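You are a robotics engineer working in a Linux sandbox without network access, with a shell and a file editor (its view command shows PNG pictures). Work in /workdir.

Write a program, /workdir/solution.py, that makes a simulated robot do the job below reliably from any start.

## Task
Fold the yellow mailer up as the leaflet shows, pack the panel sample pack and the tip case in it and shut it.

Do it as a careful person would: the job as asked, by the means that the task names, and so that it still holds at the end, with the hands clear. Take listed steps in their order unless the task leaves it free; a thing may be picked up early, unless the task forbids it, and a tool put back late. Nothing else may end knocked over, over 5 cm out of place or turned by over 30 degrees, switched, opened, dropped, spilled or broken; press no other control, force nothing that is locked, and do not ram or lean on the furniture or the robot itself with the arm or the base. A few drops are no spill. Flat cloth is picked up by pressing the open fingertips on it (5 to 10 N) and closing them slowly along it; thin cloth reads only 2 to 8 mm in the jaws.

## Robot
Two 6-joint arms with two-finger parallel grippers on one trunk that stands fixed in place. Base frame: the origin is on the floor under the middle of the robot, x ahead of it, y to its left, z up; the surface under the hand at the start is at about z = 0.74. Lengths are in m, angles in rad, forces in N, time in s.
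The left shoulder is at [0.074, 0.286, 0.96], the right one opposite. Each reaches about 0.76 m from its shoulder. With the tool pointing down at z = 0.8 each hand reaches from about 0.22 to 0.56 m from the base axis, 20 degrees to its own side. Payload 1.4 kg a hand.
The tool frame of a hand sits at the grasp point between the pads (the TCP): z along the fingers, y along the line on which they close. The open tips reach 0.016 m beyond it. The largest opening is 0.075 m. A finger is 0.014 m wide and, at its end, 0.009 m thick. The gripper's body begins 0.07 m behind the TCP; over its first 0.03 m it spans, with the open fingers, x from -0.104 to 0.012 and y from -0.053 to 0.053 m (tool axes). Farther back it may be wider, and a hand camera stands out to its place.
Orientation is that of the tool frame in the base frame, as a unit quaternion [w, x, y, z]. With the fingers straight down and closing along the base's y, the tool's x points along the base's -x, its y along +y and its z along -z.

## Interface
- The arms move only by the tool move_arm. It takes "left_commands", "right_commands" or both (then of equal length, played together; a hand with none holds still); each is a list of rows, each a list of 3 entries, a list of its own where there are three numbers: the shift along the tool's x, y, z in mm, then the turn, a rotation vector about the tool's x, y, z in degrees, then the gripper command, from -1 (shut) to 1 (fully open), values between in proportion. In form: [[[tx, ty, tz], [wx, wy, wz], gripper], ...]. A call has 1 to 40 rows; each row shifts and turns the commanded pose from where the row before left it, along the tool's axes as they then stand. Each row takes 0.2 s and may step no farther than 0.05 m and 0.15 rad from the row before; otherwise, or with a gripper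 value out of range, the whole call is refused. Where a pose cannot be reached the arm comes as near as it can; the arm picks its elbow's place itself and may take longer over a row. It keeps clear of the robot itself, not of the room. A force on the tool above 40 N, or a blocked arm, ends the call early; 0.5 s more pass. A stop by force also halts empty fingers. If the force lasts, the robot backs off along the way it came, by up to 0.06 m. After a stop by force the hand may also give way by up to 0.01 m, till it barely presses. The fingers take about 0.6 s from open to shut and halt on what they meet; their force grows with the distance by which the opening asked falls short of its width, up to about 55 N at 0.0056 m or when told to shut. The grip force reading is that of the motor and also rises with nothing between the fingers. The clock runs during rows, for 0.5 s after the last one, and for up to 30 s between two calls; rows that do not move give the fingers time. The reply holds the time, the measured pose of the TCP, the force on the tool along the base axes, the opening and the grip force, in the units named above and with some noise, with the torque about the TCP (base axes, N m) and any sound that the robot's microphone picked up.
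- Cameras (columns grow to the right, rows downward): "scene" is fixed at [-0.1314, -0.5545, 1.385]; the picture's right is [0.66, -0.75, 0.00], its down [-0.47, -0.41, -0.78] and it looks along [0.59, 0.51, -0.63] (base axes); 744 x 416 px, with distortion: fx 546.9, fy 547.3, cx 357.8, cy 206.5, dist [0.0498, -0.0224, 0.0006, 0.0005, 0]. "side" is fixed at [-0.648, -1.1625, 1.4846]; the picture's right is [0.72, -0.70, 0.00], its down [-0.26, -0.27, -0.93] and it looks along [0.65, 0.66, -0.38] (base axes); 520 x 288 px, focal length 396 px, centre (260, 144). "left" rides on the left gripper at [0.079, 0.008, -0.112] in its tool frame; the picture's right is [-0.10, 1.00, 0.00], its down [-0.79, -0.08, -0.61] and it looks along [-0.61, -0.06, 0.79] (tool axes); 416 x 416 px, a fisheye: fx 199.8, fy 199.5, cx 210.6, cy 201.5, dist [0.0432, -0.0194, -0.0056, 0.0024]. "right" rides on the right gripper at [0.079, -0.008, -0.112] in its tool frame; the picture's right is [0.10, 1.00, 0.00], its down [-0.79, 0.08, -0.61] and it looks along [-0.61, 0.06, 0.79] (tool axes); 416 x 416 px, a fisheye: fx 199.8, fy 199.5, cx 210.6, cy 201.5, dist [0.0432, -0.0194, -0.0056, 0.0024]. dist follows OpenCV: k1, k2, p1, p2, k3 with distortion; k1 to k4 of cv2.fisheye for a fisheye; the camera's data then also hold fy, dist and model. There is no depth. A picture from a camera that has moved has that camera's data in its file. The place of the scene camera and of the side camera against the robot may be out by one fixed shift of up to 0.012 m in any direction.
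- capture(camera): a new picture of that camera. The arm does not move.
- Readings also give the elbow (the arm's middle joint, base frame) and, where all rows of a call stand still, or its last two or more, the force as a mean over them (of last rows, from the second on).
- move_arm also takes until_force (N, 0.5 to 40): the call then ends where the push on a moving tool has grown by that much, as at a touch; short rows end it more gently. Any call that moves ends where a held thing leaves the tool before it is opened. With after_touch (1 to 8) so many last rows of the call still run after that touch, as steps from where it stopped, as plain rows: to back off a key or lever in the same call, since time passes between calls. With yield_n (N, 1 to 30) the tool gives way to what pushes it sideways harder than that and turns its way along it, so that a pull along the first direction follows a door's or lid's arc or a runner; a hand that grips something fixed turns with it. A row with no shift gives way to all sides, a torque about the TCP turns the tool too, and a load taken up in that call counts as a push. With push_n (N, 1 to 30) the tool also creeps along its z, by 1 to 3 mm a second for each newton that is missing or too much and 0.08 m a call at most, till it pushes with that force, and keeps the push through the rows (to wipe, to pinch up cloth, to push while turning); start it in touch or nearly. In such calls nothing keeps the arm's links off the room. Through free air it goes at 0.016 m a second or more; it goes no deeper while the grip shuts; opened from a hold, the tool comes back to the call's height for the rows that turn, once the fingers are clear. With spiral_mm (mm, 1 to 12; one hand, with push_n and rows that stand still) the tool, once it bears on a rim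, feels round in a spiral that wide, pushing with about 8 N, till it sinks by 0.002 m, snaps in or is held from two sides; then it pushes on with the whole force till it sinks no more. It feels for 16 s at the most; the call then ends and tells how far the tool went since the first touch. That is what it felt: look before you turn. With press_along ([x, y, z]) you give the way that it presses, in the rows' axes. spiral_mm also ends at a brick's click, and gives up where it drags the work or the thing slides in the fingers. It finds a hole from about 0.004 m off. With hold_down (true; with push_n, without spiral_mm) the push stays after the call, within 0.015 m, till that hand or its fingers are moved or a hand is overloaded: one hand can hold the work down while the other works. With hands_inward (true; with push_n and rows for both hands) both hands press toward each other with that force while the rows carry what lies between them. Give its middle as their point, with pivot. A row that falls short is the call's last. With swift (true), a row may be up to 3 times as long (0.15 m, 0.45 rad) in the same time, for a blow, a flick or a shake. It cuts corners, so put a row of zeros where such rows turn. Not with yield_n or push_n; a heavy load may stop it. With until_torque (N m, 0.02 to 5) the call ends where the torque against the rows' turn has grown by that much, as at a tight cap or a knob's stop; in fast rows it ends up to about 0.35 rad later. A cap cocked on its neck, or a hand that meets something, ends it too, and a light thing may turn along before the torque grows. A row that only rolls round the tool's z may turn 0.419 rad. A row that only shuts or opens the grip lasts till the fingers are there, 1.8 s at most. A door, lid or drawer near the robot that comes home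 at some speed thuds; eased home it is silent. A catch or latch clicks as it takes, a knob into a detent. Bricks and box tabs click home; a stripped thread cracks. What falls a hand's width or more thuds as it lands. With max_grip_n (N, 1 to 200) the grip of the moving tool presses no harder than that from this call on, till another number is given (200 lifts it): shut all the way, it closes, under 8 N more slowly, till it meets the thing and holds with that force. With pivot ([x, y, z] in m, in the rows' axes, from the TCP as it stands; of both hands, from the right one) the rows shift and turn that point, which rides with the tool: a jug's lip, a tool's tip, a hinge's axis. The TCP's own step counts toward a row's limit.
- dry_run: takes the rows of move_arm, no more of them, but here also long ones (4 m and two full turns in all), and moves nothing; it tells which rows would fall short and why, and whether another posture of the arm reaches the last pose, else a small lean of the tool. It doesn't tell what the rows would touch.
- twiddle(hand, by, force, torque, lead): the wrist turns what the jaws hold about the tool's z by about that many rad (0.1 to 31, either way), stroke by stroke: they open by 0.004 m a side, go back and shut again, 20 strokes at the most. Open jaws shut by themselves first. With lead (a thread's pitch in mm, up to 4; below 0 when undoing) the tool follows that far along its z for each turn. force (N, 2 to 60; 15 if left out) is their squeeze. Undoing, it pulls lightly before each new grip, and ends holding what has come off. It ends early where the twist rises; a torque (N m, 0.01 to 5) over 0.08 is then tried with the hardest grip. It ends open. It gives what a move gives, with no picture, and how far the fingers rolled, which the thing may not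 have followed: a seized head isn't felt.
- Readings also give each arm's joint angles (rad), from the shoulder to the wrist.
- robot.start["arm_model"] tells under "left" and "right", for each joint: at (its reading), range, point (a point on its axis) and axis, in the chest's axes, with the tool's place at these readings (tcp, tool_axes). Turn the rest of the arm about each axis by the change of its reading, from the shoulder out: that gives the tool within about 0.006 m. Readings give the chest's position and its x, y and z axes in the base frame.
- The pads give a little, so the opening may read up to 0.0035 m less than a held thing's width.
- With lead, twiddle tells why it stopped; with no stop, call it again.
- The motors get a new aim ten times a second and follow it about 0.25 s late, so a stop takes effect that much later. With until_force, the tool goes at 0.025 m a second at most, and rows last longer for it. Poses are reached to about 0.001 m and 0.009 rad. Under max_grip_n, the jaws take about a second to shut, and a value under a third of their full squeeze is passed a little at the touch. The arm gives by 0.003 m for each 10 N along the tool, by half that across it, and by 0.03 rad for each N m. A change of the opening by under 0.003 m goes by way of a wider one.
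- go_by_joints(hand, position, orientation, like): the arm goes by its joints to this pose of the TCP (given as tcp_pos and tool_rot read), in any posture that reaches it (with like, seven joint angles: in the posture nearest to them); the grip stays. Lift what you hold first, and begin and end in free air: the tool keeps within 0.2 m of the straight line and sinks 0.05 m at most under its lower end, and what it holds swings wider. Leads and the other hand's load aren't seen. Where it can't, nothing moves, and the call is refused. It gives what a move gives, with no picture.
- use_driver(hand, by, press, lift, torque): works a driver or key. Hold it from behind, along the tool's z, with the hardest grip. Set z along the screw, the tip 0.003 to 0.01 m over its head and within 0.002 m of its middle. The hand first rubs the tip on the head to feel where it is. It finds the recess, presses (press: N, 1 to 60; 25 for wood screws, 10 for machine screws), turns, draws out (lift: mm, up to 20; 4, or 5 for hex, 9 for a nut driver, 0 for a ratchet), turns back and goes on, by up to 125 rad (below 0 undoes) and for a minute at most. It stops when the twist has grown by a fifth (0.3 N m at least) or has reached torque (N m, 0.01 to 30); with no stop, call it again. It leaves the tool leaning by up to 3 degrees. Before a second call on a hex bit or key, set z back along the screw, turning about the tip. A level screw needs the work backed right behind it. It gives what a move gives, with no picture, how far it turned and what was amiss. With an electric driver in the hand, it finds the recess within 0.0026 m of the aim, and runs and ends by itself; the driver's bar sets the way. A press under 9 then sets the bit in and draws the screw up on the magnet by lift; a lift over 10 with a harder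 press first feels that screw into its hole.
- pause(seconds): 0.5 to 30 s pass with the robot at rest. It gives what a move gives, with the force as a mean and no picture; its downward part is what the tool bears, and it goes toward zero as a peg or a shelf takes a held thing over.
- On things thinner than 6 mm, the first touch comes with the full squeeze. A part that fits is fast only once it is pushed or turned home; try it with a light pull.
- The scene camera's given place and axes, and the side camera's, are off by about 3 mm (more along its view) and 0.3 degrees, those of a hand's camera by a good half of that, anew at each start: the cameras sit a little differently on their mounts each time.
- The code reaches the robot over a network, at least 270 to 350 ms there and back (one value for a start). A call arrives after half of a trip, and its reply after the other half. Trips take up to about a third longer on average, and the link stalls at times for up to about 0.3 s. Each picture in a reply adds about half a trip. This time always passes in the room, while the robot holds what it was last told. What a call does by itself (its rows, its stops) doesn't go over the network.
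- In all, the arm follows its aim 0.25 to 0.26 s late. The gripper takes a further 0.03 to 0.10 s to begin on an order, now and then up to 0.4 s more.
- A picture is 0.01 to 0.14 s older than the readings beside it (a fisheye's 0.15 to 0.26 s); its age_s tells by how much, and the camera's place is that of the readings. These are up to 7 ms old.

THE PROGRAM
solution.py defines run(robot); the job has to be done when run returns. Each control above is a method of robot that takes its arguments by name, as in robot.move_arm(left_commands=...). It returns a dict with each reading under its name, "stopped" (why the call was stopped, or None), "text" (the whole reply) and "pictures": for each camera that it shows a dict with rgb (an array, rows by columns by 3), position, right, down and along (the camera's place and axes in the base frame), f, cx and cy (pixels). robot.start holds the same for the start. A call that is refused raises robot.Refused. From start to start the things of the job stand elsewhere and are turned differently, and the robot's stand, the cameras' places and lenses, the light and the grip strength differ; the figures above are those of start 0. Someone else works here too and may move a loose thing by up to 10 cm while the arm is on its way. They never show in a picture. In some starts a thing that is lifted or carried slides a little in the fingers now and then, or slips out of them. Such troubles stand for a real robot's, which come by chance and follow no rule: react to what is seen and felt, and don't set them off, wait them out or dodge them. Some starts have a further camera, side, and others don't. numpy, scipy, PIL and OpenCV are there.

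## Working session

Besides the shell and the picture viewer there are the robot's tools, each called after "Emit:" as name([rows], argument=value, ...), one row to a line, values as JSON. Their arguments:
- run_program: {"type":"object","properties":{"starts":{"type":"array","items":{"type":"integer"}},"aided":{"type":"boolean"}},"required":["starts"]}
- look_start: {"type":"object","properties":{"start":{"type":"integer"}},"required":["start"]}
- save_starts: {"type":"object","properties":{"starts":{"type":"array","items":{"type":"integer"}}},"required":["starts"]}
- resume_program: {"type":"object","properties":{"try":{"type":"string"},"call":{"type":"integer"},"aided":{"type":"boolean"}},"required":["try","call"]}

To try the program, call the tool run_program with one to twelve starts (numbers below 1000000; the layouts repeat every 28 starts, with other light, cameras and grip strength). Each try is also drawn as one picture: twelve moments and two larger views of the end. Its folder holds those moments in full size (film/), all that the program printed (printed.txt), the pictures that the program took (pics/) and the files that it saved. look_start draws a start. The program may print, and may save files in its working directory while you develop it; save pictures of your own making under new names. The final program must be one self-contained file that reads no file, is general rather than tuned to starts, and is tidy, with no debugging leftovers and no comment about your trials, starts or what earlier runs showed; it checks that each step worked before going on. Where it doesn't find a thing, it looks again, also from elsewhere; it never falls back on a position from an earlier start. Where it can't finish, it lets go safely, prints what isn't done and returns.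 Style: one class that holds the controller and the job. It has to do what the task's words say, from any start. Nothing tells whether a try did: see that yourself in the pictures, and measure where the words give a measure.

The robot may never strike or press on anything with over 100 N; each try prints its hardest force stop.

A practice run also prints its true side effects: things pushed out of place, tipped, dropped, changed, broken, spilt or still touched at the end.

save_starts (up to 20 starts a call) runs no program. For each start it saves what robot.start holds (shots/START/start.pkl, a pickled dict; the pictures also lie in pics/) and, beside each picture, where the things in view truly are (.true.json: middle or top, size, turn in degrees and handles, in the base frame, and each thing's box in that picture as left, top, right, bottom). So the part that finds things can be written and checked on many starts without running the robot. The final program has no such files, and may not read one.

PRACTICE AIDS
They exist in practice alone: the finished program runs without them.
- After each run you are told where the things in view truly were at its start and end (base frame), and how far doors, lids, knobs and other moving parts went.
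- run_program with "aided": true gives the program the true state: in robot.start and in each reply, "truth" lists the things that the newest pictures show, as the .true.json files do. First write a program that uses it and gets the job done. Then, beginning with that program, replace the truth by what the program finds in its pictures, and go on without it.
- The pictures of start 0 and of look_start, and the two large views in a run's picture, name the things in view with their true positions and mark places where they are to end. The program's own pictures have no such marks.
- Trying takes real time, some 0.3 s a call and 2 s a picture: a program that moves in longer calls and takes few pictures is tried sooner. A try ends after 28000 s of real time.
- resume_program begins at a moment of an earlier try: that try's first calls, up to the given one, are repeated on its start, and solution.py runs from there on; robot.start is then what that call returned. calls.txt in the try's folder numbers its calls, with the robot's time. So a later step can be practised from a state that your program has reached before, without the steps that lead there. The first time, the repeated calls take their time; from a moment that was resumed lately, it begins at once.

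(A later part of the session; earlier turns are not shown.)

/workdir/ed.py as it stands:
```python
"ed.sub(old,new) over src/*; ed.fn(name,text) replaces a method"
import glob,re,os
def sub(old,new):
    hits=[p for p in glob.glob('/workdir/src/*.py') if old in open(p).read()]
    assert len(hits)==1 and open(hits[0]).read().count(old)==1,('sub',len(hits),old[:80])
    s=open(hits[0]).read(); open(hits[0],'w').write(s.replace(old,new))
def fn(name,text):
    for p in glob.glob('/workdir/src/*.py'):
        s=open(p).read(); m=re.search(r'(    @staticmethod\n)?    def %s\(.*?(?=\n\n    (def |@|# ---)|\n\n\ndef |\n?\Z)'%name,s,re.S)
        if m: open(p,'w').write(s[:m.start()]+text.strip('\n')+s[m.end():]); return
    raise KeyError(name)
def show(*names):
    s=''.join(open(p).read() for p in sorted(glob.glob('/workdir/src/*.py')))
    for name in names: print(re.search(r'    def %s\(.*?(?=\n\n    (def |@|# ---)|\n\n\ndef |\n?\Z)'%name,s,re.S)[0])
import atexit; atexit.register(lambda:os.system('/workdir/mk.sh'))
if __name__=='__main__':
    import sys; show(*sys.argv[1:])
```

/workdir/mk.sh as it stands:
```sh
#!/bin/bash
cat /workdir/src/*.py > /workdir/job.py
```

```bash
cd /workdir; ls; wc -l src/*.py job.py; python3 ed.py travel ease 2>&1 | head -150; ls runs 2>/dev/null | tail -5
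```

```text
__pycache__
cal.pkl
cal1.py
cal2.py
cal3.py
cal4.py
cal6.pkl
cal_033_start18.pkl
cal_033_start9.pkl
cam.py
chk.py
d1.py
d2.py
d3.py
d4.py
d5.py
d6.py
d7.py
design.py
dev.py
dg.py
e1.py
ed.py
flat.py
g3.py
geo.py
guard.py
guard2.py
hand.py
handv.py
hx.py
job.py
last.sh
lay.py
lg.sh
lib0.py
m1.py
m2.py
m3.py
m4.py
m5.py
m6.py
mask1.py
mk.sh
mock.py
mont.py
mv.py
old
old_close.txt
ov.py
pe.py
pe2.py
pics
prof.sh
q.py
r1.py
r2.py
r3.py
runs
shots
solution.py
src
start0
sv.py
t1.py
t2.py
t3.py
t4.py
t5.py
t6.py
t7.py
tmpl.py
tmpl2.py
tt.sh
v
   213 src/a_head.py
   106 src/b_kin.py
    78 src/c_card.py
   286 src/d_cam.py
   177 src/e_move.py
   291 src/e_plan.py
   311 src/f_hold.py
   350 src/f_zfold.py
   179 src/g_pack.py
    70 src/z_tail.py
  2061 job.py
  4122 total
    def travel(self, side, goal, opening=None):
        """Go to a pose through free air, by a higher way if the direct one passes too near something."""
        if self.ease(side, goal) < -25:
            raise Mishap(f"the {HAND[side]} arm has no room")
        self.rebase(side)
        start, opening = self.true_pose(side), self.opening[side] if opening is None else opening
        lifted = lambda pose, height: raised(pose, max(0, self.state[BOX][2] + height - pose[2, 3]))
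        wide = max(opening, self.opening[side])
        margin = lambda poses: np.minimum(self.hand_room(side, poses, wide), self.ease(side, poses) + 15)
        needed, best = min(22, *margin(np.array([start, goal]))) - 6, None
        for vias in ([], *([lifted(start, height), lifted(goal, height)] for height in (120, 190, 260)),
                     [lifted(start, 200), self.perch(side), lifted(goal, 200)]):
            path = self.sweep(side, vias + [goal])
            between = np.array([blend(a, b, share) for a, b in zip(path, path[1:]) for share in (.5, 1)])
            least = margin(between @ inverse(self.command[side]) @ start).min()
            if best is None or least > best[0] + 2:
                best = least, path
            if least >= needed:
                break
        self.play(side, [(pose, opening) for pose in best[1]])
    def ease(self, side, poses):
        """How far (about mm) each pose is from the arm's limits, the robot's own body and the room."""
        if poses.size > 16 * 2000:
            parts = np.array_split(poses.reshape(-1, 4, 4), poses.size // 16 // 2000 + 1)
            return np.concatenate([self.ease(side, part) for part in parts]).reshape(poses.shape[:-2])
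        angles, elbow, wrist = self.linkage(side, poses)
        joints, (low, high) = self.postures(side, poses, angles), self.arms[side]["range"].T
        ease = np.array(2 * np.degrees(np.minimum(np.minimum(joints - low, high - joints).min(-1) - .05, (angles[..., 2] - .3) / 2)))
        near, parts = ease > -14, self.hand_parts(side, 50)
        points = np.vstack([parts[1][4:], parts[3][4:]] + [(part + part[np.arange(8) ^ 4])[:4] / 2 for part in parts[4:]] + parts[4:])
        points, elbow, wrist, foot = apply(poses[near], points), elbow[near], wrist[near], self.arms[side]["points"][0]
        x, y, z = np.moveaxis(points, -1, 0)
        body = np.minimum(np.maximum(x - 175, z - 857), np.maximum(np.sqrt((x - foot[0]) ** 2 + (y - foot[1]) ** 2) - 70, z - 1080)).min(-1)
        mast = np.linalg.norm(np.linspace(elbow[:, :2], wrist[:, :2], 7), axis=-1).min(0) - 130
        room = np.minimum(self.room(points).min(-1) - 12, np.minimum(self.room(wrist), self.room(elbow)) - 70)
        ease[near] = np.minimum.reduce([ease[near], body, mast, 3 * (z.min(-1) - self.state[BOX][2] - 8), room])
        return ease[()]
086_start24
086_start3
086_start4
086_start8
086_start9
```

```bash
cd /workdir; cat src/a_head.py src/b_kin.py src/c_card.py
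```

```text
"""Fold a roll-end mailer, pack two items in it and shut it, with two arms.

Lengths are in mm and angles in degrees unless a name says otherwise. The box frame sits
on the table under the middle of the mailer's floor, x to its right, y toward its lid.
The right hand works on the side x > 0 and the left hand on the side x < 0.
"""
import contextlib
import re
from functools import partial
from itertools import islice

import cv2
import numpy as np
from scipy import ndimage
from scipy.spatial.transform import Rotation

HAND = {-1: "left", 1: "right"}
END = {-1: "-", 1: "+"}
JOINTS = [0, 1, 3, 4, 5, 6]
UP = np.array([0.0, 0.0, 1.0])
TIP = 16.0
CARD = 2.7
TABLE_GUESS = 740.0
MAP_CORNER, MAP_STEP, MAP_SIZE = np.array([0.0, -750.0]), 5.0, (190, 290)
ITEMS = {"tip case": (104, 26, 17), "sample pack": (66, 44, 18)}
# Where the fingertips let each item go, in the box frame, and how far the hand leans forward there.
BERTHS = {"tip case": ((4, 27, 14), 18), "sample pack": ((4, -14, 16), 0)}


def mirrored(half):
    return half + [(-x, y) for x, y in half[::-1]]


# Panels of the flat blank: parent, direction away from the crease, place of the crease
# along that direction, outline. A name that ends in + or - tells the side of the box.
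PANELS = {
    "floor": (None, (0, 0), 0, mirrored([(88.2, -54), (88.2, 54)])),
    "front": ("floor", (0, -1), 54, mirrored([(4, -102.5), (9, -106), (11, -112.4), (85, -112.4), (85, -54)])),
    "back": ("floor", (0, 1), 54, mirrored([(85, 54), (85, 113.1)])),
    "lid": ("back", (0, 1), 113.1, mirrored([(77, 113.1), (77, 217.6)])),
    "tuck": ("lid", (0, 1), 217.6,
             mirrored([(72, 217.6), (72, 251), (70.5, 259), (66.2, 265.4), (60, 269.7), (52, 271.2)])),
}
EAR = [(85, 56.8), (131, 57), (134, 60), (134, 96.5), (110, 109.5), (85, 111)]
for _sign, _end in ((1, "+"), (-1, "-")):
    for _name, _parent, _crease, _outline in (
            ("front ear", "front", 85, [(x, -y) for x, y in EAR]),
            ("back ear", "back", 85, EAR),
            ("outer", "floor", 88.2, [(88.2, -55.3), (147.2, -55.3), (147.2, 55.3), (88.2, 55.3)]),
            ("top", "outer" + _end, 147.2, [(147.2, -51), (154.2, -51), (154.2, 51), (147.2, 51)]),
            ("inner", "top" + _end, 154.2,
             [(154.2, -51), (211, -48), (211, -38), (214, -36), (214, -20), (211, -18),
              (211, 18), (214, 20), (214, 36), (211, 38), (211, 48), (154.2, 51)]),
            ("wing", "lid", 77, [(77, 115.5), (95, 122.5), (105, 131), (115, 143), (126.3, 160),
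                                 (126.3, 194.5), (77, 211.8)])):
        PANELS[_name + _end] = (_parent, (_sign, 0), _crease, [(_sign * x, y) for x, y in _outline])
INDEX = {name: i for i, name in enumerate(PANELS)}
CREASE_AXES = np.array([(way[1], -way[0], 0) for _, way, _, _ in PANELS.values()], float)
CREASE_POINTS = np.array([(way[0] * crease, way[1] * crease, CARD / 2) for _, way, crease, _ in PANELS.values()])
# RIDES[i, k] tells whether panel i turns with the crease of panel k.
RIDES = np.eye(len(PANELS), dtype=bool)
for _name, (_parent, *_) in list(PANELS.items())[1:]:
    RIDES[INDEX[_name]] |= RIDES[INDEX[_parent]]

# The hands' most demanding poses in each step, for work on the side x > 0: the working (1) or
# the other (-1) hand, its fingertips in the box frame, its facing and its lean.
STEPS = {
    "book": [(1, (50, -76, 24), 0, (0, 0)), (1, (50, 143, 80), 0, (0, 12)), (1, (50, 40, 130), 0, (0, -32)),
             (1, (50, -5, 108), 0, (0, -20)), (-1, (-60, 100, 5), 180, (-38, 14)), (-1, (-150, 115, 130), 180, (-30, -8)),
             (1, (55, -112, 32), 0, (30, 0)), (-1, (-62, 22, 5), 180, (-30, -8))],
    "front": [(1, (55, -112, 32), 0, (30, 0)), (1, (55, -10, 20), 0, (30, 0)), (-1, (-62, 22, 5), 180, (-30, -8))],
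    "ears": [(1, (165, 75, 20), -90, (43, -15)), (1, (160, 20, 28), 0, (43, -20)), (1, (55, 35, 18), 0, (43, -20)),
             (1, (165, -66, 20), 0, (43, -12)), (1, (60, -30, 20), 0, (43, 14)), (-1, (-38, -56, 24), 180, (-27, -6))],
    "roll": [(1, (225, -8, 12), -90, (40, -33)), (1, (64, -8, 76), -90, (35, -33)), (1, (75, -8, 17), -90, (0, -33)),
             (-1, (-85, 22, 30), -90, (0, -44)), (-1, (-87, 42, 49), -90, (0, -21)), (-1, (-87, 24, 125), -90, (0, -21))],
    "pack": [],
    "wing": [(1, (115, 113, 105), 0, (55, 0)), (1, (54, 50, 105), 0, (55, 0)), (1, (115, 113, 165), 0, (55, 0)),
             (-1, (-85, -8, 35), -90, (0, -33))],
    "last wing": [(1, (115, 113, 105), 0, (66, 0)), (1, (54, 50, 105), 0, (66, 0)), (1, (115, 113, 165), 0, (66, 0)),
                  (-1, (-85, -15, 35), -90, (0, -40)), (-1, (-85, -47, 75), -90, (0, -40))],
    "tuck": [(1, (120, 85, 185), -90, (15, -8)), (1, (20, 40, 195), -90, (15, -5)), (1, (20, 15, 145), -90, (15, -22)),
             (-1, (-64, 62, 111), 180, (-66, 0)), (-1, (-115, 62, 130), 180, (-66, 0)), (-1, (-120, 62, 185), 180, (-62, 0))],
    "shut": [(1, (0, 50, 205), 0, (25, 0)), (1, (0, 30, 150), 0, (25, -35)), (1, (0, -50, 60), 0, (25, -20))],
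}

# Layout of the estimated state: per arm, its joints' offsets, sags and gains and the errors
# of its foot and of its camera's mount; the error of the picture in hand; the box's x, y, z
# and yaw; the angle of every crease.
ARM = {-1: slice(0, 30), 1: slice(30, 60)}
SHOT = slice(60, 66)
BOX = slice(66, 70)
FOLD = 70
ARM_SPREAD = ([.01, .015, .015, .035, .03, .04] + [1e-4, .0015, .004, .01, .006, 1e-4] + [.005, .005, .008, .012, .005, .002]
              + [9, 4, 4] + [.012] * 3 + [1.5] * 3 + [.003] * 3)
SHOT_SPREAD = [.6] * 3 + [.004] * 3


def turn(vector):
    """Rotation matrix of a rotation vector in radians."""
    return cv2.Rodrigues(np.array(vector, float))[0]


def turn_vector(rotation):
    return cv2.Rodrigues(np.array(rotation, float))[0].ravel()


def frame(rotation=np.eye(3), place=(0, 0, 0)):
    pose = np.zeros((4, 4))
    pose[:3, :3], pose[:3, 3], pose[3, 3] = rotation, place, 1
    return pose


def inverse(pose):
    return frame(pose[:3, :3].T, -pose[:3, :3].T @ pose[:3, 3])


def apply(pose, points):
    """Points moved by a pose, or by each of an array of poses."""
    points = np.asarray(points, float)
    if pose.ndim == 2:
        return points @ pose[:3, :3].T + pose[:3, 3]
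    if points.ndim == 1:
        return apply(pose, points[None])[..., 0, :]
    moved = pose[..., :3, :].reshape(-1, 4) @ np.vstack([points.T, np.ones(len(points))])
    return moved.reshape(*pose.shape[:-2], 3, len(points)).swapaxes(-1, -2)


def raised(pose, height):
    return frame(place=UP * height) @ pose


def planar(x, y, z, yaw):
    """Level pose, or an array of them."""
    x, y, z, yaw = np.broadcast_arrays(x, y, z, np.radians(yaw))
    cos, sin, zero = np.cos(yaw), np.sin(yaw), np.zeros(yaw.shape)
    entries = [cos, -sin, zero, x, sin, cos, zero, y, zero, zero, zero + 1, z, zero, zero, zero, zero + 1]
    return np.stack(entries, -1).reshape(*yaw.shape, 4, 4)


def lattice(*axes):
    return np.stack(np.meshgrid(*axes, indexing="ij"), -1)


def blend(a, b, share):
    rotation = a[:3, :3] @ turn(share * turn_vector(a[:3, :3].T @ b[:3, :3]))
    return frame(rotation, a[:3, 3] + share * (b[:3, 3] - a[:3, 3]))


def steps_to(a, b, step):
    """Poses that lead from one pose to another in steps that a row may take."""
    change = inverse(a) @ b
    count = max(1, int(np.ceil(max(np.linalg.norm(change[:3, 3]) / step, np.linalg.norm(turn_vector(change[:3, :3])) / .11))))
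    return [blend(a, b, k / count) for k in range(1, count + 1)]


def polar(angle):
    return np.array([np.cos(np.radians(angle)), np.sin(np.radians(angle))])


def wrap(angle):
    return (angle + 180) % 360 - 180


def tool(tip, facing, lean=(0, 0), across=0.0):
    """Pose of a hand that points down, with its fingertips at `tip`.

    `facing` is the heading of the side that carries the camera, `lean` tips the wrist toward
    (x, y) by that many degrees, and `across` moves the point meant along the jaws' line.
    """
    rotation = turn(np.cross(UP, np.radians([*lean, 0]))) @ turn(UP * np.radians(facing)) @ np.diag([1., -1, -1])
    return frame(rotation, np.asarray(tip, float) - rotation @ (0, across, TIP))


def grip_pose(kind, end, outward=1):
    """Pose in the box frame of a hand that holds the box at one end, with its camera outward (1) or inward (-1)."""
    if kind == "wall":
        return tool((85 * end, -8, 35), -90, (0, -33))
    if kind == "upright front":
        return tool((38 * end, -56.5, 24), 90 - 90 * end, (27 * end, -6))
    return tool(((56 - 6 * outward) * end, -54, 24), 90 - 90 * end * outward)


def heading(pose):
    return np.degrees(np.arctan2(pose[..., 1, 0], pose[..., 0, 0]))


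class Mishap(Exception):
    """Raised where a step has gone wrong and is to be begun again."""


class MailerJob:
    GRIP = 9

    def __init__(self, robot):
        self.robot = robot
        self.reading = robot.start
        self.arms = {side: self.read_arm(robot.start["arm_model"][name]) for side, name in HAND.items()}
        self.command = {side: self.forward(side, self.joints(side)) for side in HAND}
        self.opening = {side: 75.0 for side in HAND}
        self.lead = {side: np.zeros(3) for side in HAND}
        self.mounts = {side: [] for side in HAND}
        self.walls, self.items, self.sizes, self.table_colour = [], {}, dict(ITEMS), {}
        self.holding, self.packed, self.locked, self.moves, self.clicks = {}, set(), set(), dict.fromkeys(ITEMS, 0), 0
        self.explored = False
        self.clutter = self.support = np.full(MAP_SIZE[::-1], 300.0)
        self.build_card_model()
        self.forget()

    def forget(self):
        """Begin the estimate of the arms' errors and of the blank's place anew."""
        self.state = np.zeros(FOLD + len(PANELS))
        self.state[BOX] = 400, -50, TABLE_GUESS, 0
        self.cov = np.diag(np.square(ARM_SPREAD * 2 + SHOT_SPREAD + [100, 100, 8, 50] + [.3] * len(PANELS)))

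    # ------------------------------------------------------------------ kinematics

    def read_arm(self, model):
        chest = frame(np.array(self.reading["chest axes"]).T, np.array(self.reading["chest position"]) * 1000)
        axes = np.array(model["axis"])[JOINTS] @ chest[:3, :3].T
        hand = frame(Rotation.from_matrix(np.array(model["tool_axes"]).T).as_matrix(), np.array(model["tcp"]) * 1000)
        return {"zero": np.array(model["at"])[JOINTS], "range": np.array(model["range"])[JOINTS],
                "points": apply(chest, np.array(model["point"])[JOINTS] * 1000),
                "axes": axes / np.linalg.norm(axes, axis=1)[:, None], "hand": chest @ hand}

    def linkage(self, side, poses):
        """For any number of poses: the angles between the arm's links, and the places of its elbow and wrist."""
        arm = self.arms[side]
        foot, shoulder, elbow, knuckle, cross, flange = arm["points"]
        wrist = flange + arm["axes"][5] * ((cross - flange) @ arm["axes"][5])
        upper, fore, last = (np.linalg.norm(v) for v in (elbow - shoulder, knuckle - elbow, wrist - knuckle))
        wrist = poses[..., :3, :3] @ apply(inverse(arm["hand"]), wrist) + poses[..., :3, 3]
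        bearing = np.arctan2(wrist[..., 1] - foot[1], wrist[..., 0] - foot[0])
        out = np.stack([np.cos(bearing), np.sin(bearing), 0 * bearing], -1)
        left, pointing = np.cross(UP, out), poses[..., :3, 2]
        pitch = np.arctan2((pointing * out).sum(-1), -pointing[..., 2]) - np.pi / 2
        shoulder = foot + out * np.linalg.norm((shoulder - foot)[:2]) + UP * (shoulder - foot)[2]
        far = ((wrist - shoulder) * out).sum(-1) - last * np.cos(pitch)
        high = (wrist - shoulder)[..., 2] - last * np.sin(pitch)
        span = np.hypot(far, high)
        bend = np.arccos(np.clip((span ** 2 - upper ** 2 - fore ** 2) / (2 * upper * fore), -1, 1))
        rise = np.arctan2(high, far) + np.arctan2(fore * np.sin(bend), upper + fore * np.cos(bend))
        back = np.cross(left, pointing)
        roll = np.arctan2(-(poses[..., :3, 1] * back).sum(-1), (poses[..., :3, 0] * back).sum(-1))
        angles = [bearing, rise, bend - np.maximum(span - upper - fore, 0) / 60, pitch - rise + bend, np.arcsin((pointing * left).sum(-1)), roll]
        elbow = shoulder + upper * (out * np.cos(rise)[..., None] + UP * np.sin(rise)[..., None])
        return np.stack(angles, -1), elbow, wrist

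    def postures(self, side, poses, angles=None):
        """Joint angles for any number of poses, whether or not they are within the joints' ranges."""
        arm = self.arms[side]
        if "signs" not in arm:
            arm["angles"] = self.linkage(side, arm["hand"])[0]
            nudged = np.array([self.forward(side, arm["zero"] + .02 * step) for step in np.eye(6)])
            arm["signs"] = np.sign(np.diag(self.linkage(side, nudged)[0] - arm["angles"]))
        return arm["zero"] + arm["signs"] * ((self.linkage(side, poses)[0] if angles is None else angles) - arm["angles"])

    def joints(self, side):
        return np.array(self.reading[HAND[side] + "_joint angles"])[JOINTS]

    def chain(self, side, joints):
        """Pose of the TCP, and the points and axes of the joints."""
        arm, pose, points, axes = self.arms[side], np.eye(4), [], []
        for point, axis, angle in zip(arm["points"], arm["axes"], joints - arm["zero"]):
            points.append(pose[:3, :3] @ point + pose[:3, 3])
            axes.append(pose[:3, :3] @ axis)
            rotation = turn(axis * angle)
            pose = pose @ frame(rotation, point - rotation @ point)
        return pose @ arm["hand"], np.array(points), np.array(axes)

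    def forward(self, side, joints):
        return self.chain(side, joints)[0]

    def solve(self, side, goal, joints, margin=0.03):
        """Joint angles nearest to a pose, and by how much (about mm) they miss it."""
        low, high = self.arms[side]["range"].T
        miss = np.inf
        for _ in range(40):
            pose, points, axes = self.chain(side, joints)
            error = np.r_[goal[:3, 3] - pose[:3, 3], 200 * turn_vector(goal[:3, :3] @ pose[:3, :3].T)]
            before, miss = miss, np.linalg.norm(error)
            if miss < 0.02 or abs(before - miss) < 0.01:
                break
            jacobian = np.vstack([np.cross(axes, pose[:3, 3] - points).T, 200 * axes.T])
            step = np.linalg.solve(jacobian.T @ jacobian + 30 * np.eye(6), jacobian.T @ error)
            joints = np.clip(joints + step * min(1, 0.4 / np.abs(step).max()), low + margin, high - margin)
        return joints, miss

    def weight_torques(self, side, joints):
        pose, points, axes = self.chain(side, joints)
        middles = [(points[1] + points[2]) / 2, (points[2] + points[3]) / 2, (points[3] + points[4]) / 2,
                   points[5], apply(pose, (-44, 0, -90))]
        torques = np.zeros(6)
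        for link, (mass, middle) in enumerate(zip((1.5, 1.0, .45, .4, .6), middles), 2):
            lever = (middle - points[:link]) / 1000
            torques[:link] -= 9.8 * mass * (axes[:link, 0] * lever[:, 1] - axes[:link, 1] * lever[:, 0])
        return torques

    def arm_errors(self, side, joints, torques, state):
        """By how much the joints truly stand beyond their readings, and how the arm's foot is displaced."""
        errors, foot = state[ARM[side]], self.arms[side]["points"][0]
        tilt = turn(errors[21:24])
        return (errors[:6] + errors[6:12] * torques + errors[12:18] * (joints - (.6 * side, .9, 1.4, 1, 1.57, 0)),
                frame(tilt, foot + errors[18:21] - tilt @ foot))

    def corrected(self, side, joints, torques, state):
        beyond, foot = self.arm_errors(side, joints, torques, state)
        return foot @ self.forward(side, joints + beyond)

    def true_pose(self, side):
        joints = self.joints(side)
        return self.corrected(side, joints, self.weight_torques(side, joints), self.state)

    def box(self, state=None):
        x, y, z, yaw = (self.state if state is None else state)[BOX]
        return frame(turn(UP * np.radians(yaw)), (x, y, z))

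    def where(self, side, across=0.0):
        """Place of the fingertips in the box frame."""
        return apply(inverse(self.box()) @ self.true_pose(side), (0, across, TIP))

    # ------------------------------------------------------------------ model of the card

    def build_card_model(self):
        """A map of the blank's panels, samples along their edges and samples of their faces."""
        self.panel_map = np.full((800, 900), -1, np.int16)
        for i, (_, _, _, outline) in enumerate(PANELS.values()):
            cv2.fillPoly(self.panel_map, [np.int32(np.round((np.array(outline) + (225, 120)) * 2))], i)
        outlines = [(i, panel[3]) for i, panel in enumerate(PANELS.values())]
        owners, points, normals = [], [], []
        for i, outline in outlines:
            corners = np.array(outline, float)
            spin = np.sign(cv2.contourArea(corners.astype("f4"), True))
            for a, b in zip(corners, np.roll(corners, -1, 0)):
                length = np.linalg.norm(b - a)
                count = int(length / 6 + .3)
                for k in range(count):
                    owners.append(i)
                    points.append([*(a + (b - a) * (k + .5) / count), CARD / 2])
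                    normals.append([spin * (b - a)[1] / length, -spin * (b - a)[0] / length, 0])
        cut = list(self.panel_at(np.array(points) + np.array(normals)) < 0)
        for x, outward in ((79.3, 1), (83.7, -1), (-79.3, -1), (-83.7, 1)):
            for y in (-35, -29, -23, 23, 29, 35):
                owners.append(0)
                points.append([x, y, CARD / 2])
                normals.append([outward, 0, 0])
                cut.append(True)
        self.edge_owner, self.edge_point = np.array(owners), np.array(points)
        self.edge_normal, self.edge_cut = np.array(normals, float), np.array(cut)
        self.edge_slot = (self.edge_owner == 0) & self.edge_cut & (np.abs(self.edge_point[:, 1]) < 40)
        grid = np.array([(x, y, CARD / 2) for x in np.arange(-204, 205, 17) for y in np.arange(-106, 270, 17)])
        self.face_point = grid[self.panel_at(grid) >= 0]
        self.face_owner = self.panel_at(self.face_point)

    def panel_at(self, flat):
        """Which panel lies at each point of the flat blank; -1 where none does."""
        return self.lookup(self.panel_map, (flat[..., :2] + (225, 120)) * 2)

    def panel_frames(self, state):
        """For each panel, the map from the flat blank to the box frame."""
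        frames = np.tile(np.eye(4), (len(PANELS), 1, 1))
        frames[:, :3, :3] = Rotation.from_rotvec(np.radians(state[FOLD:, None]) * CREASE_AXES).as_matrix()
        frames[:, :3, 3] = CREASE_POINTS - (frames[:, :3, :3] @ CREASE_POINTS[..., None])[..., 0]
        for index, (parent, *_) in enumerate(PANELS.values()):
            if parent:
                frames[index] = frames[INDEX[parent]] @ frames[index]
        return frames

    @staticmethod
    def folded(frames, owners, flat):
        return np.einsum("nij,nj->ni", frames[owners, :3, :3], flat) + frames[owners, :3, 3]

    def first_hit(self, frames, eye, points, skip):
        """Share of the way from the eye to each point at which the sight line meets card."""
        back = np.linalg.inv(frames)
        eyes = apply(back, eye)[:, None]
        rays = apply(back, points) - eyes
        share = (CARD / 2 - eyes[..., 2]) / (rays[..., 2] + 1e-9)
        panels = np.arange(len(frames))[:, None]
        meets = (self.panel_at(eyes + share[..., None] * rays) == panels) & (share > 0) & (panels != skip)
        return np.where(meets, share, np.inf).min(0)

    def angle(self, name):
        return self.state[FOLD + INDEX[name]]

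    def loosen(self, index, spread, value=None):
        """Forget how well one entry of the state is known, and perhaps set it."""
        if value is not None:
            self.state[index] = value
            self.cov[index], self.cov[:, index] = 0, 0
        self.cov[index, index] += spread ** 2

    def expect(self, name, angle, spread):
        self.loosen(FOLD + INDEX[name], spread, angle)

    def box_may_have_moved(self, shift, yaw):
        for offset, spread in ((0, shift), (1, shift), (3, yaw)):
            self.loosen(BOX.start + offset, spread)
```

```bash
cd /workdir; cat src/e_move.py src/z_tail.py; cat hx.py
```

```text
    # ------------------------------------------------------------------ moving

    def at(self, tip, facing, lean=(0, 0), across=0.0):
        """A hand's pose in the base frame, from its pose at the box."""
        return self.box() @ tool(tip, facing, lean, across)

    def posture(self, side, goal, margin=0.03):
        return self.solve(side, goal, self.postures(side, goal), margin)

    def aim(self, side, goal):
        """The pose to command so that the hand truly comes to the goal."""
        joints = self.posture(side, goal, -.05)[0]
        command = goal
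        for _ in range(2):
            actual = self.corrected(side, joints, self.weight_torques(side, joints), self.state)
            command = self.forward(side, joints) @ inverse(actual) @ goal
            joints = self.solve(side, command, joints, -.05)[0]
        return command

    def rebase(self, side):
        """Take the measured pose for the commanded one; right only while the hand is free."""
        self.command[side] = self.forward(side, self.joints(side))

    def play(self, side, path, **options):
        """Run a list of (commanded pose, opening). Where a row ends a call for a harmless reason, the others follow."""
        hitches = 0
        while path:
            rows = []
            for pose, self.opening[side] in path[:40]:
                step, self.command[side] = inverse(self.command[side]) @ pose, pose
                rows.append([step[:3, 3].tolist(), np.degrees(turn_vector(step[:3, :3])).tolist(),
                             float(np.clip(self.opening[side] / 37.5 - 1, -1, 1))])
            self.reading = self.robot.move_arm(**{HAND[side] + "_commands": rows}, **options)
            stopped, text, last = self.reading["stopped"], self.reading["text"], len(rows)
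            self.clicks += text.count("click")
            short = re.search(r"row (\d+): .*?short by ([\d.]+) m and ([\d.]+) rad", text)
            if stopped or short:
                self.rebase(side)
                if stopped and ("left the tool" not in stopped or side in self.holding):
                    raise Mishap(stopped.split(";")[0])
                if short and (float(short[2]) > .013 or float(short[3]) > .13 or hitches > 15):
                    raise Mishap(f"the {HAND[side]} arm fell short")
                last, hitches = min(int((short or re.search(r"row (\d+)", stopped) or (0, last))[1]), last), hitches + 1
                path[last:last + 1] = [(pose, opening) for goal, opening in path[last:last + 1] for pose in steps_to(self.command[side], goal, 45)]
            self.opening[side], path = path[last - 1][1], path[last:]

    @staticmethod
    def apart(a, b):
        """How far (about mm) two poses lie from each other."""
        return np.linalg.norm(np.r_[a[:3, 3] - b[:3, 3], 100 * turn_vector(a[:3, :3].T @ b[:3, :3])])

    def line(self, side, goals, step=10.0, opening=None):
        """Rows through the goals in straight lines. A goal may come with an opening of its own."""
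        path, pose, width = [], self.command[side], self.opening[side] if opening is None else opening
        for goal in goals:
            goal, wanted = goal if isinstance(goal, tuple) else (goal, width)
            poses = steps_to(pose, self.aim(side, goal), step)
            path += zip(poses, np.linspace(width, wanted, len(poses) + 1)[1:])
            pose, width = poses[-1], wanted
        return path

    def move(self, side, *goals, step=10.0, opening=None, **options):
        self.play(side, self.line(side, goals, step, opening), **options)

    def stay(self, side, rows, opening=None, **options):
        self.play(side, [(self.command[side], self.opening[side] if opening is None else opening)] * rows, **options)

    def sweep(self, side, goals):
        """Commanded poses through the goals by the joints, for long moves in free air."""
        path, joints = [], self.joints(side)
        for goal in goals:
            target, start = self.posture(side, self.aim(side, goal))[0], joints
            count, poses = 1, []
            while count >= len(poses):
                poses = [self.forward(side, between) for between in np.linspace(start, target, count + 1)]
                steps = [inverse(a) @ b for a, b in zip(poses, poses[1:])]
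                longest = max(max(np.linalg.norm(s[:3, 3]) / 36, np.linalg.norm(turn_vector(s[:3, :3])) / .13) for s in steps)
                count = int(count * longest) + 1
            path, joints = path + poses[1:] + poses[-1:], target

    def travel(self, side, goal, opening=None):
        """Go to a pose through free air, by a higher way if the direct one passes too near something."""
        if self.ease(side, goal) < -25:
            raise Mishap(f"the {HAND[side]} arm has no room")
        self.rebase(side)
        start, opening = self.true_pose(side), self.opening[side] if opening is None else opening
        lifted = lambda pose, height: raised(pose, max(0, self.state[BOX][2] + height - pose[2, 3]))
        wide = max(opening, self.opening[side])
        margin = lambda poses: np.minimum(self.hand_room(side, poses, wide), self.ease(side, poses) + 15)
        needed, best = min(22, *margin(np.array([start, goal]))) - 6, None
        for vias in ([], *([lifted(start, height), lifted(goal, height)] for height in (120, 190, 260)),
                     [lifted(start, 200), self.perch(side), lifted(goal, 200)]):
            path = self.sweep(side, vias + [goal])
            between = np.array([blend(a, b, share) for a, b in zip(path, path[1:]) for share in (.5, 1)])
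            least = margin(between @ inverse(self.command[side]) @ start).min()
            if best is None or least > best[0] + 2:
                best = least, path
            if least >= needed:
                break
        self.play(side, [(pose, opening) for pose in best[1]])

    def perch(self, side):
        """Where a hand waits: drawn in, and as far to its own side as the walls allow once they are known."""
        if not self.walls and side < 0:
            return self.arms[side]["hand"]
        bearings = -side * np.arange(15, -51, -5) if self.walls else np.array([-15])
        poses = planar(*self.arms[side]["points"][0, :2], 0, bearings) @ tool((190, 0, 1050), 180, (-30, 0))
        return poses[np.argmax(np.minimum(self.ease(side, poses), 22))]

    def park(self, side):
        self.let_go(side)
        if self.apart(self.true_pose(side), self.perch(side)) > 30:
            self.travel(side, self.perch(side))

    def rise(self, side, height):
        """Straight up, till the fingertips are that high over the table."""
        self.rebase(side)
        self.move(side, raised(self.true_pose(side), max(0.0, height - self.where(side)[2])), step=20)

    def settle(self, side, goal, tolerance=1.0):
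        """In free air, correct what the soft joints have left over."""
        for _ in range(3):
            self.rebase(side)
            if np.linalg.norm(apply(self.true_pose(side), (0, 0, TIP)) - apply(goal, (0, 0, TIP))) < tolerance:
                break
            self.move(side, goal)
        self.rebase(side)

    def wait(self, seconds):
        self.reading = self.robot.pause(seconds=seconds)

    def width(self, side):
        return self.reading[HAND[side] + "_gripper_width"] * 1000

    def push(self, side, rows, force, **options):
        """Stand still and press straight down."""
        self.stay(side, rows, push_n=force, press_along=self.downward(side), **options)

    def downward(self, side):
        return (-self.true_pose(side)[2, :3]).tolist()

    def touch_down(self, side, force):
        """From just above the card, come down on it softly and then press, harder by steps while the joints' friction allows."""
        self.push(side, 7, 4)
        pushed = 4
        while pushed < force and self.strain(side) < 27:
            pushed = min(pushed + 7, force)
            self.push(side, 3, pushed)
        return pushed

    def strain(self, side):
        return np.linalg.norm(self.reading[HAND[side] + "_ft_force"])

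    def press_down(self, side, force=12):
        """Press down, and keep pressing while the other hand works."""
        self.push(side, 2, self.touch_down(side, force), hold_down=True)

    def follow(self, side, goals, tolerance=3.0, most=25, holder=None):
        """Against a load, lead the soft arm through goals that ride with the box, which another hand may hold."""
        goals = [goal if isinstance(goal, tuple) else (goal, self.opening[side]) for goal in goals]
        goals = [(inverse(self.box()) @ pose, opening) for pose, opening in goals]
        hold = inverse(self.true_pose(holder)) @ self.box() if holder else None
        for pose, opening in goals:
            for _ in range(3):
                self.move(side, (frame(place=self.lead[side]) @ self.box() @ pose, opening), step=6)
                if holder:
                    self.set_box(self.true_pose(holder) @ hold)
                missing = apply(self.box() @ pose, (0, 0, TIP)) - apply(self.true_pose(side), (0, 0, TIP))
                lead = self.lead[side] + missing * (1, 1, .6)
                self.lead[side] = lead * min(1, most / np.linalg.norm(lead))
                if np.linalg.norm(missing) < tolerance:
                    break

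    def set_box(self, pose):
        self.state[BOX] += (*(pose[:2, 3] - self.state[BOX][:2]), 0, wrap(heading(pose) - self.state[BOX][3]))

    # ------------------------------------------------------------------ the job

    def explore(self):
        """Find everything and learn the arms' errors, which counts only if the blank has lain still meanwhile."""
        shots, first = self.survey()
        shots += self.calibrate()
        side = first["side"]
        self.park(-side)
        self.travel(side, self.corrected(side, first["joints"], first["torques"], self.state))
        if self.apart(*(self.box(self.search(shot, 130, 40)[0]) for shot in (first, self.snap(side)))) > 12:
            raise Mishap("the mailer has moved")
        self.note_items(shots)
        self.map_table(shots)
        self.cov -= self.cov[:, BOX] @ np.linalg.solve(self.cov[BOX, BOX] + .1 * np.eye(4), self.cov[BOX])
        self.explored = True

    def recover(self, look=True):
        """After a mishap, get both hands clear and see how things stand."""
        for side in sorted(HAND, key=lambda side: side in self.holding):
            if side not in self.holding and self.where(side)[2] < 215:
                self.holding[side] = "card" if self.opening[side] < self.width(side) - 1 else "pin", side
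            for action in (self.let_go, self.park):
                with contextlib.suppress(Mishap):
                    action(side)
        if self.explored and look:
            with contextlib.suppress(Mishap):
                self.overlook()

    def steps(self):
        """The job: what each step is called, whether it is done, and how to do it."""
        bent = lambda name, angle: lambda: self.angle(name) > angle
        yield "finding the mailer", lambda: self.explored, self.explore
        yield "raising the front wall", bent("front", 33), self.raise_front
        yield "folding the back wall", bent("back", 52), self.crease_back
        yield "folding the front wall", bent("front", 70), self.crease_front
        for side in (-1, 1):
            for wall in ("back", "front"):
                yield f"folding the {HAND[side]} {wall} ear", bent(f"{wall} ear{END[side]}", 76), partial(self.fold_ear, side, wall)
        for side in (1, -1):
            yield f"rolling the {HAND[side]} wall", partial(self.locked.__contains__, side), partial(self.roll_side, side)
        for name in ITEMS:
            yield f"packing the {name}", partial(self.packed.__contains__, name), partial(self.pack, name)
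        yield "folding the right wing", bent("wing+", 88), partial(self.fold_wing, 1)
        yield "folding the tuck flap", bent("tuck", 48), self.fold_tuck
        yield "folding the left wing", bent("wing-", 88), partial(self.fold_wing, -1)
        yield "shutting the lid", lambda: self.lid_slope() < 12, self.shut_lid

    def achieve(self, what, done, action, tries=9):
        """Work at a step till it is seen to be done."""
        for _ in range(tries):
            if done():
                return True
            try:
                action()
            except Mishap as mishap:
                print(f"While {what}: {mishap}.")
                self.recover()
        return done()

    def run(self):
        steps = list(self.steps())
        while steps and self.achieve(*steps[0]):
            steps.pop(0)
        self.recover(look=False)
        print("Not done: " + ", ".join(step[0] for step in steps) if steps else "The mailer is folded, packed and shut.")


def run(robot):
    MailerJob(robot).run()
"dev harness"
import resource,sys,pickle,glob,copy,types,os,ctypes,time
T0=time.time(); _c=ctypes.CDLL("libc.so.6"); _c.mallopt(-1,48<<20); _c.mallopt(-3,16<<20)
sys.path.insert(0,'/workdir')
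from job import *
cv2.setNumThreads(1)
np.set_printoptions(suppress=True,precision=1,linewidth=200)
NAME={'front wall':'front','back wall':'back','lid':'lid','tuck flap':'tuck'}
for s_,e_ in (('left','-'),('right','+')):
    for a_,b_ in {'front ear':'front ear','back ear':'back ear','outer wall':'outer','wall top':'top','inner wall':'inner','lid wing':'wing'}.items(): NAME[s_+' '+a_]=b_+e_
SH=lambda n:n.replace('front ear','fe').replace('back ear','be').replace('front','F').replace('back','B').replace('outer','o').replace('inner','i').replace('top','t').replace('wing','w')
def marks(path):
    f=open(path+'/marks.pkl','rb'); o={}
    try:
        while 1: o.update(pickle.load(f))
    except EOFError: pass
    for m in o.values():
        for k in ('clutter','support'): m['d'][k]=m['d'][k].astype(float)
    return o
class Spy:
    def __init__(s,robot,n0=0):
        s.robot=robot; s.start=robot.start; s.Refused=robot.Refused; s.n=n0; s.ang={}; s.things={}; s.fresh=set(); s.see(robot.start)
    def see(s,r):
        if 'truth' not in r: return
        s.fresh=set()
        for t in r['truth']:
            s.things[t['name']]=t
            if 'now' in t and t['name'][14:] in NAME: s.ang[NAME[t['name'][14:]]]=t['now']; s.fresh.add(NAME[t['name'][14:]])
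    def __getattr__(s,k):
        f=getattr(s.robot,k)
        def g(**kw):
            r=f(**kw); s.n+=1; s.see(r)
            if k!='dry_run':
                if r.get('stopped') and 'until_force' not in kw: print('  STOP#%d'%s.n,r['stopped'][:110])
                for a,b in r.items():
                    if 'out of reach' in a: print('  SHORT#%d'%s.n,a[:5],'short by' in r['text'],str(b)[-110:])
                for m in re.findall(r'[^\n]*(?:click|thud|crack|sound)[^\n]*',r.get('text','')): print('  #%d'%s.n,m[:90])
            return r
        return g
LOG=open('log.txt','w',buffering=1) if os.path.basename(os.path.dirname(os.getcwd()))=='runs' else sys.stdout
def print(*a): LOG.write(' '.join(map(str,a))+'\n')
import job,builtins,traceback,time
job.print=lambda *a:(print('!!',*a),builtins.print(str(a[0])[:90]))
class Dev(MailerJob):
    oracle=0; quiet=0; hush=()
    def __init__(s,robot,run=None,mark=None):
        s.shots=[]; s.marks={}; s.gauge=np.zeros(4)
        if run is None: super().__init__(Spy(robot)); return
        s.marks=marks(f'/workdir/runs/{run}'); m=copy.deepcopy(s.marks[mark]); s.marks={k:v for k,v in s.marks.items() if v['n']<=m['n']}
        s.__dict__.update(m['d']); s.robot=Spy(robot,m['n']); s.robot.ang={**m['ang'],**s.robot.ang}; s.robot.things={**m['things'],**s.robot.things}
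        if 't' in robot.start: s.reading=robot.start
        s.build_card_model()
    def core(s): return {k:v for k,v in s.__dict__.items() if k not in ('robot','shots','marks','panel_map','oracle','quiet')}
    def mark(s,name):
        d=s.core(); d['reading']={k:v for k,v in s.reading.items() if k!='pictures'}
        d['clutter']=d['clutter'].astype('f2'); d['support']=d['support'].astype('f2'); d['mounts']={k:v[-8:] for k,v in d['mounts'].items()}
        with open('marks.pkl','ab') as f: pickle.dump({name:dict(d=d,n=s.robot.n,ang=s.robot.ang,things=s.robot.things)},f)
        print(f'== {name} call {s.robot.n} t {s.reading["t"]:.0f} cpu {time.process_time():.0f} wall {time.time()-T0:.0f}'+(f' rss {resource.getrusage(0).ru_maxrss>>10}' if name=='end' else ''))
    def save(s): pass
    def make_shot(s,side,p):
        with open('shots.pkl','ab') as f: pickle.dump(dict(side=side,p=p,reading={k:v for k,v in s.reading.items() if k not in('pictures','truth')},state=s.state.copy(),cov=s.cov.copy(),ang=dict(s.robot.ang),fresh=set(s.robot.fresh),things=dict(s.robot.things),n=s.robot.n,arms=s.arms,mounts={k:v[-8:] for k,v in s.mounts.items()},holding=dict(s.holding),items=dict(s.items),sizes=dict(s.sizes),gauge=s.gauge,by=[f.name for f in traceback.extract_stack()[-7:-2]]),f)
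        return super().make_shot(side,p)
    def truebox(s):
        t=s.robot.things['yellow mailer']; return np.array([t['centre'][0]*1000,t['centre'][1]*1000,740,t['yaw']])
    def tell(s,tag='',side=None,across=0):
        o=f'{tag} #{s.robot.n}'
        if side:
            z=(inverse(s.box())@s.true_pose(side))[:3,2]; f=lambda v:','.join('%.0f'%(x+0.) for x in np.round(v)+0.)
            o+=f" {f(s.where(side,across))} ln{f(np.degrees(np.arctan2(-z[:2],-z[2])))} F{f(s.box()[:3,:3].T@np.array(s.reading[HAND[side]+'_ft_force']))}"
        if 'yellow mailer' in s.robot.things:
            b=s.truebox(); d=b-s.state[BOX]-s.gauge; d[3]=wrap(d[3]); d[:2]=s.box()[:2,:2].T@d[:2]; tl=s.robot.things['yellow mailer']['tilt']
            if np.abs(d[[0,1,3]]).max()>2.5 or tl>1: o+=' dB%.0f,%.0f,%.0f'%tuple(d[[0,1,3]])+(f' tilt{tl}' if tl>1 else '')
            o+=' '+' '.join(f'{SH(k).replace(" ","")}={v:.0f}' for k,v in s.robot.ang.items() if abs(v-getattr(s,'told',{}).get(k,0))>=2)
            s.told={k:v if abs(v-getattr(s,'told',{}).get(k,0))>=2 else getattr(s,'told',{}).get(k,0) for k,v in s.robot.ang.items()}
        print(o)
    def note(s,tag='',side=None,across=0):
        if side: tag+=' w%.1f g%.0f'%(s.width(side),s.reading[HAND[side]+'_grasp_force'])
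        if side and not s.quiet and tag.split()[0] not in s.hush: s.robot.capture(camera='scene')
        s.tell(tag,side,across)
    def match(s,shot,touched=()):
        w=super().match(shot,touched)
        if 'truth' in s.robot.start or s.robot.things:
            fresh=s.robot.fresh; e=' '.join(f'{SH(k).replace(" ","")}{s.angle(k):.0f}/{v:.0f}' for k,v in s.robot.ang.items() if k in fresh and abs(v-s.angle(k))>6)
            b=s.truebox()-s.state[BOX]-s.gauge; b[3]=wrap(b[3]); big=np.abs(b[[0,1,3]]).max()>6
            if e or big or w>.05: print(f'   see#{s.robot.n} {traceback.extract_stack()[-4].name} wrong{w:.2f} {s.why if w>.05 or big else ""} {e}',b[[0,1,3]].round() if big else '')
        elif w>.05: print(f'   see#{s.robot.n} wrong{w:.2f} {s.why}')
        return w
    def look(s,side,touched=()):
        if not s.oracle: return super().look(side,touched)
        s.snap(side); s.truth(); return 0
    def truth(s):
        "set the estimate from the truth"
        s.robot.capture(camera='scene'); b=s.truebox()-s.gauge; b[3]=s.state[BOX][3]+wrap(b[3]-s.state[BOX][3])
        for i,sp in ((0,.7),(1,.7),(3,.5)): s.loosen(BOX.start+i,sp,b[i])
        for n,a in s.robot.ang.items(): s.expect(n,a,1)
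    def explore(s):
        super().explore()
        if 'yellow mailer' in s.robot.things:
            s.robot.capture(camera='scene'); s.gauge=s.truebox()-s.state[BOX]; s.gauge[3]=wrap(s.gauge[3]); print('gauge',s.gauge,'box',s.state[BOX],{k:v[:2,3] for k,v in s.items.items()})
    def achieve(s,what,done,action,tries=None):
        key=''.join(w[0] for w in what.split() if w!='the')+{'left':'','right':''}.get('','')
        if s.past:
            if key==s.past: s.past=None
            else: return True
        s.mark(key); c=[0]
        def act():
            c[0]+=1
            if c[0]>1: s.mark(key+str(c[0]))
            action(); s.tell(' end')
        ok=super().achieve(what,done,act,s.tries.get(key,s.tries['']))
        s.summary+=f' {key}:{c[0]}'
        return ok and key!=s.until
    def go(s,start=None,until=None,tries=3,**more):
        s.past=start and start.rstrip('0123456789'); s.until=until; s.tries={'':tries,'rfw':9,**more}; s.summary=''
        try: s.run()
        except Exception: builtins.print(traceback.format_exc()[-600:]); print(traceback.format_exc())
        finally: s.mark('end'); s.save(); builtins.print(s.summary)
```

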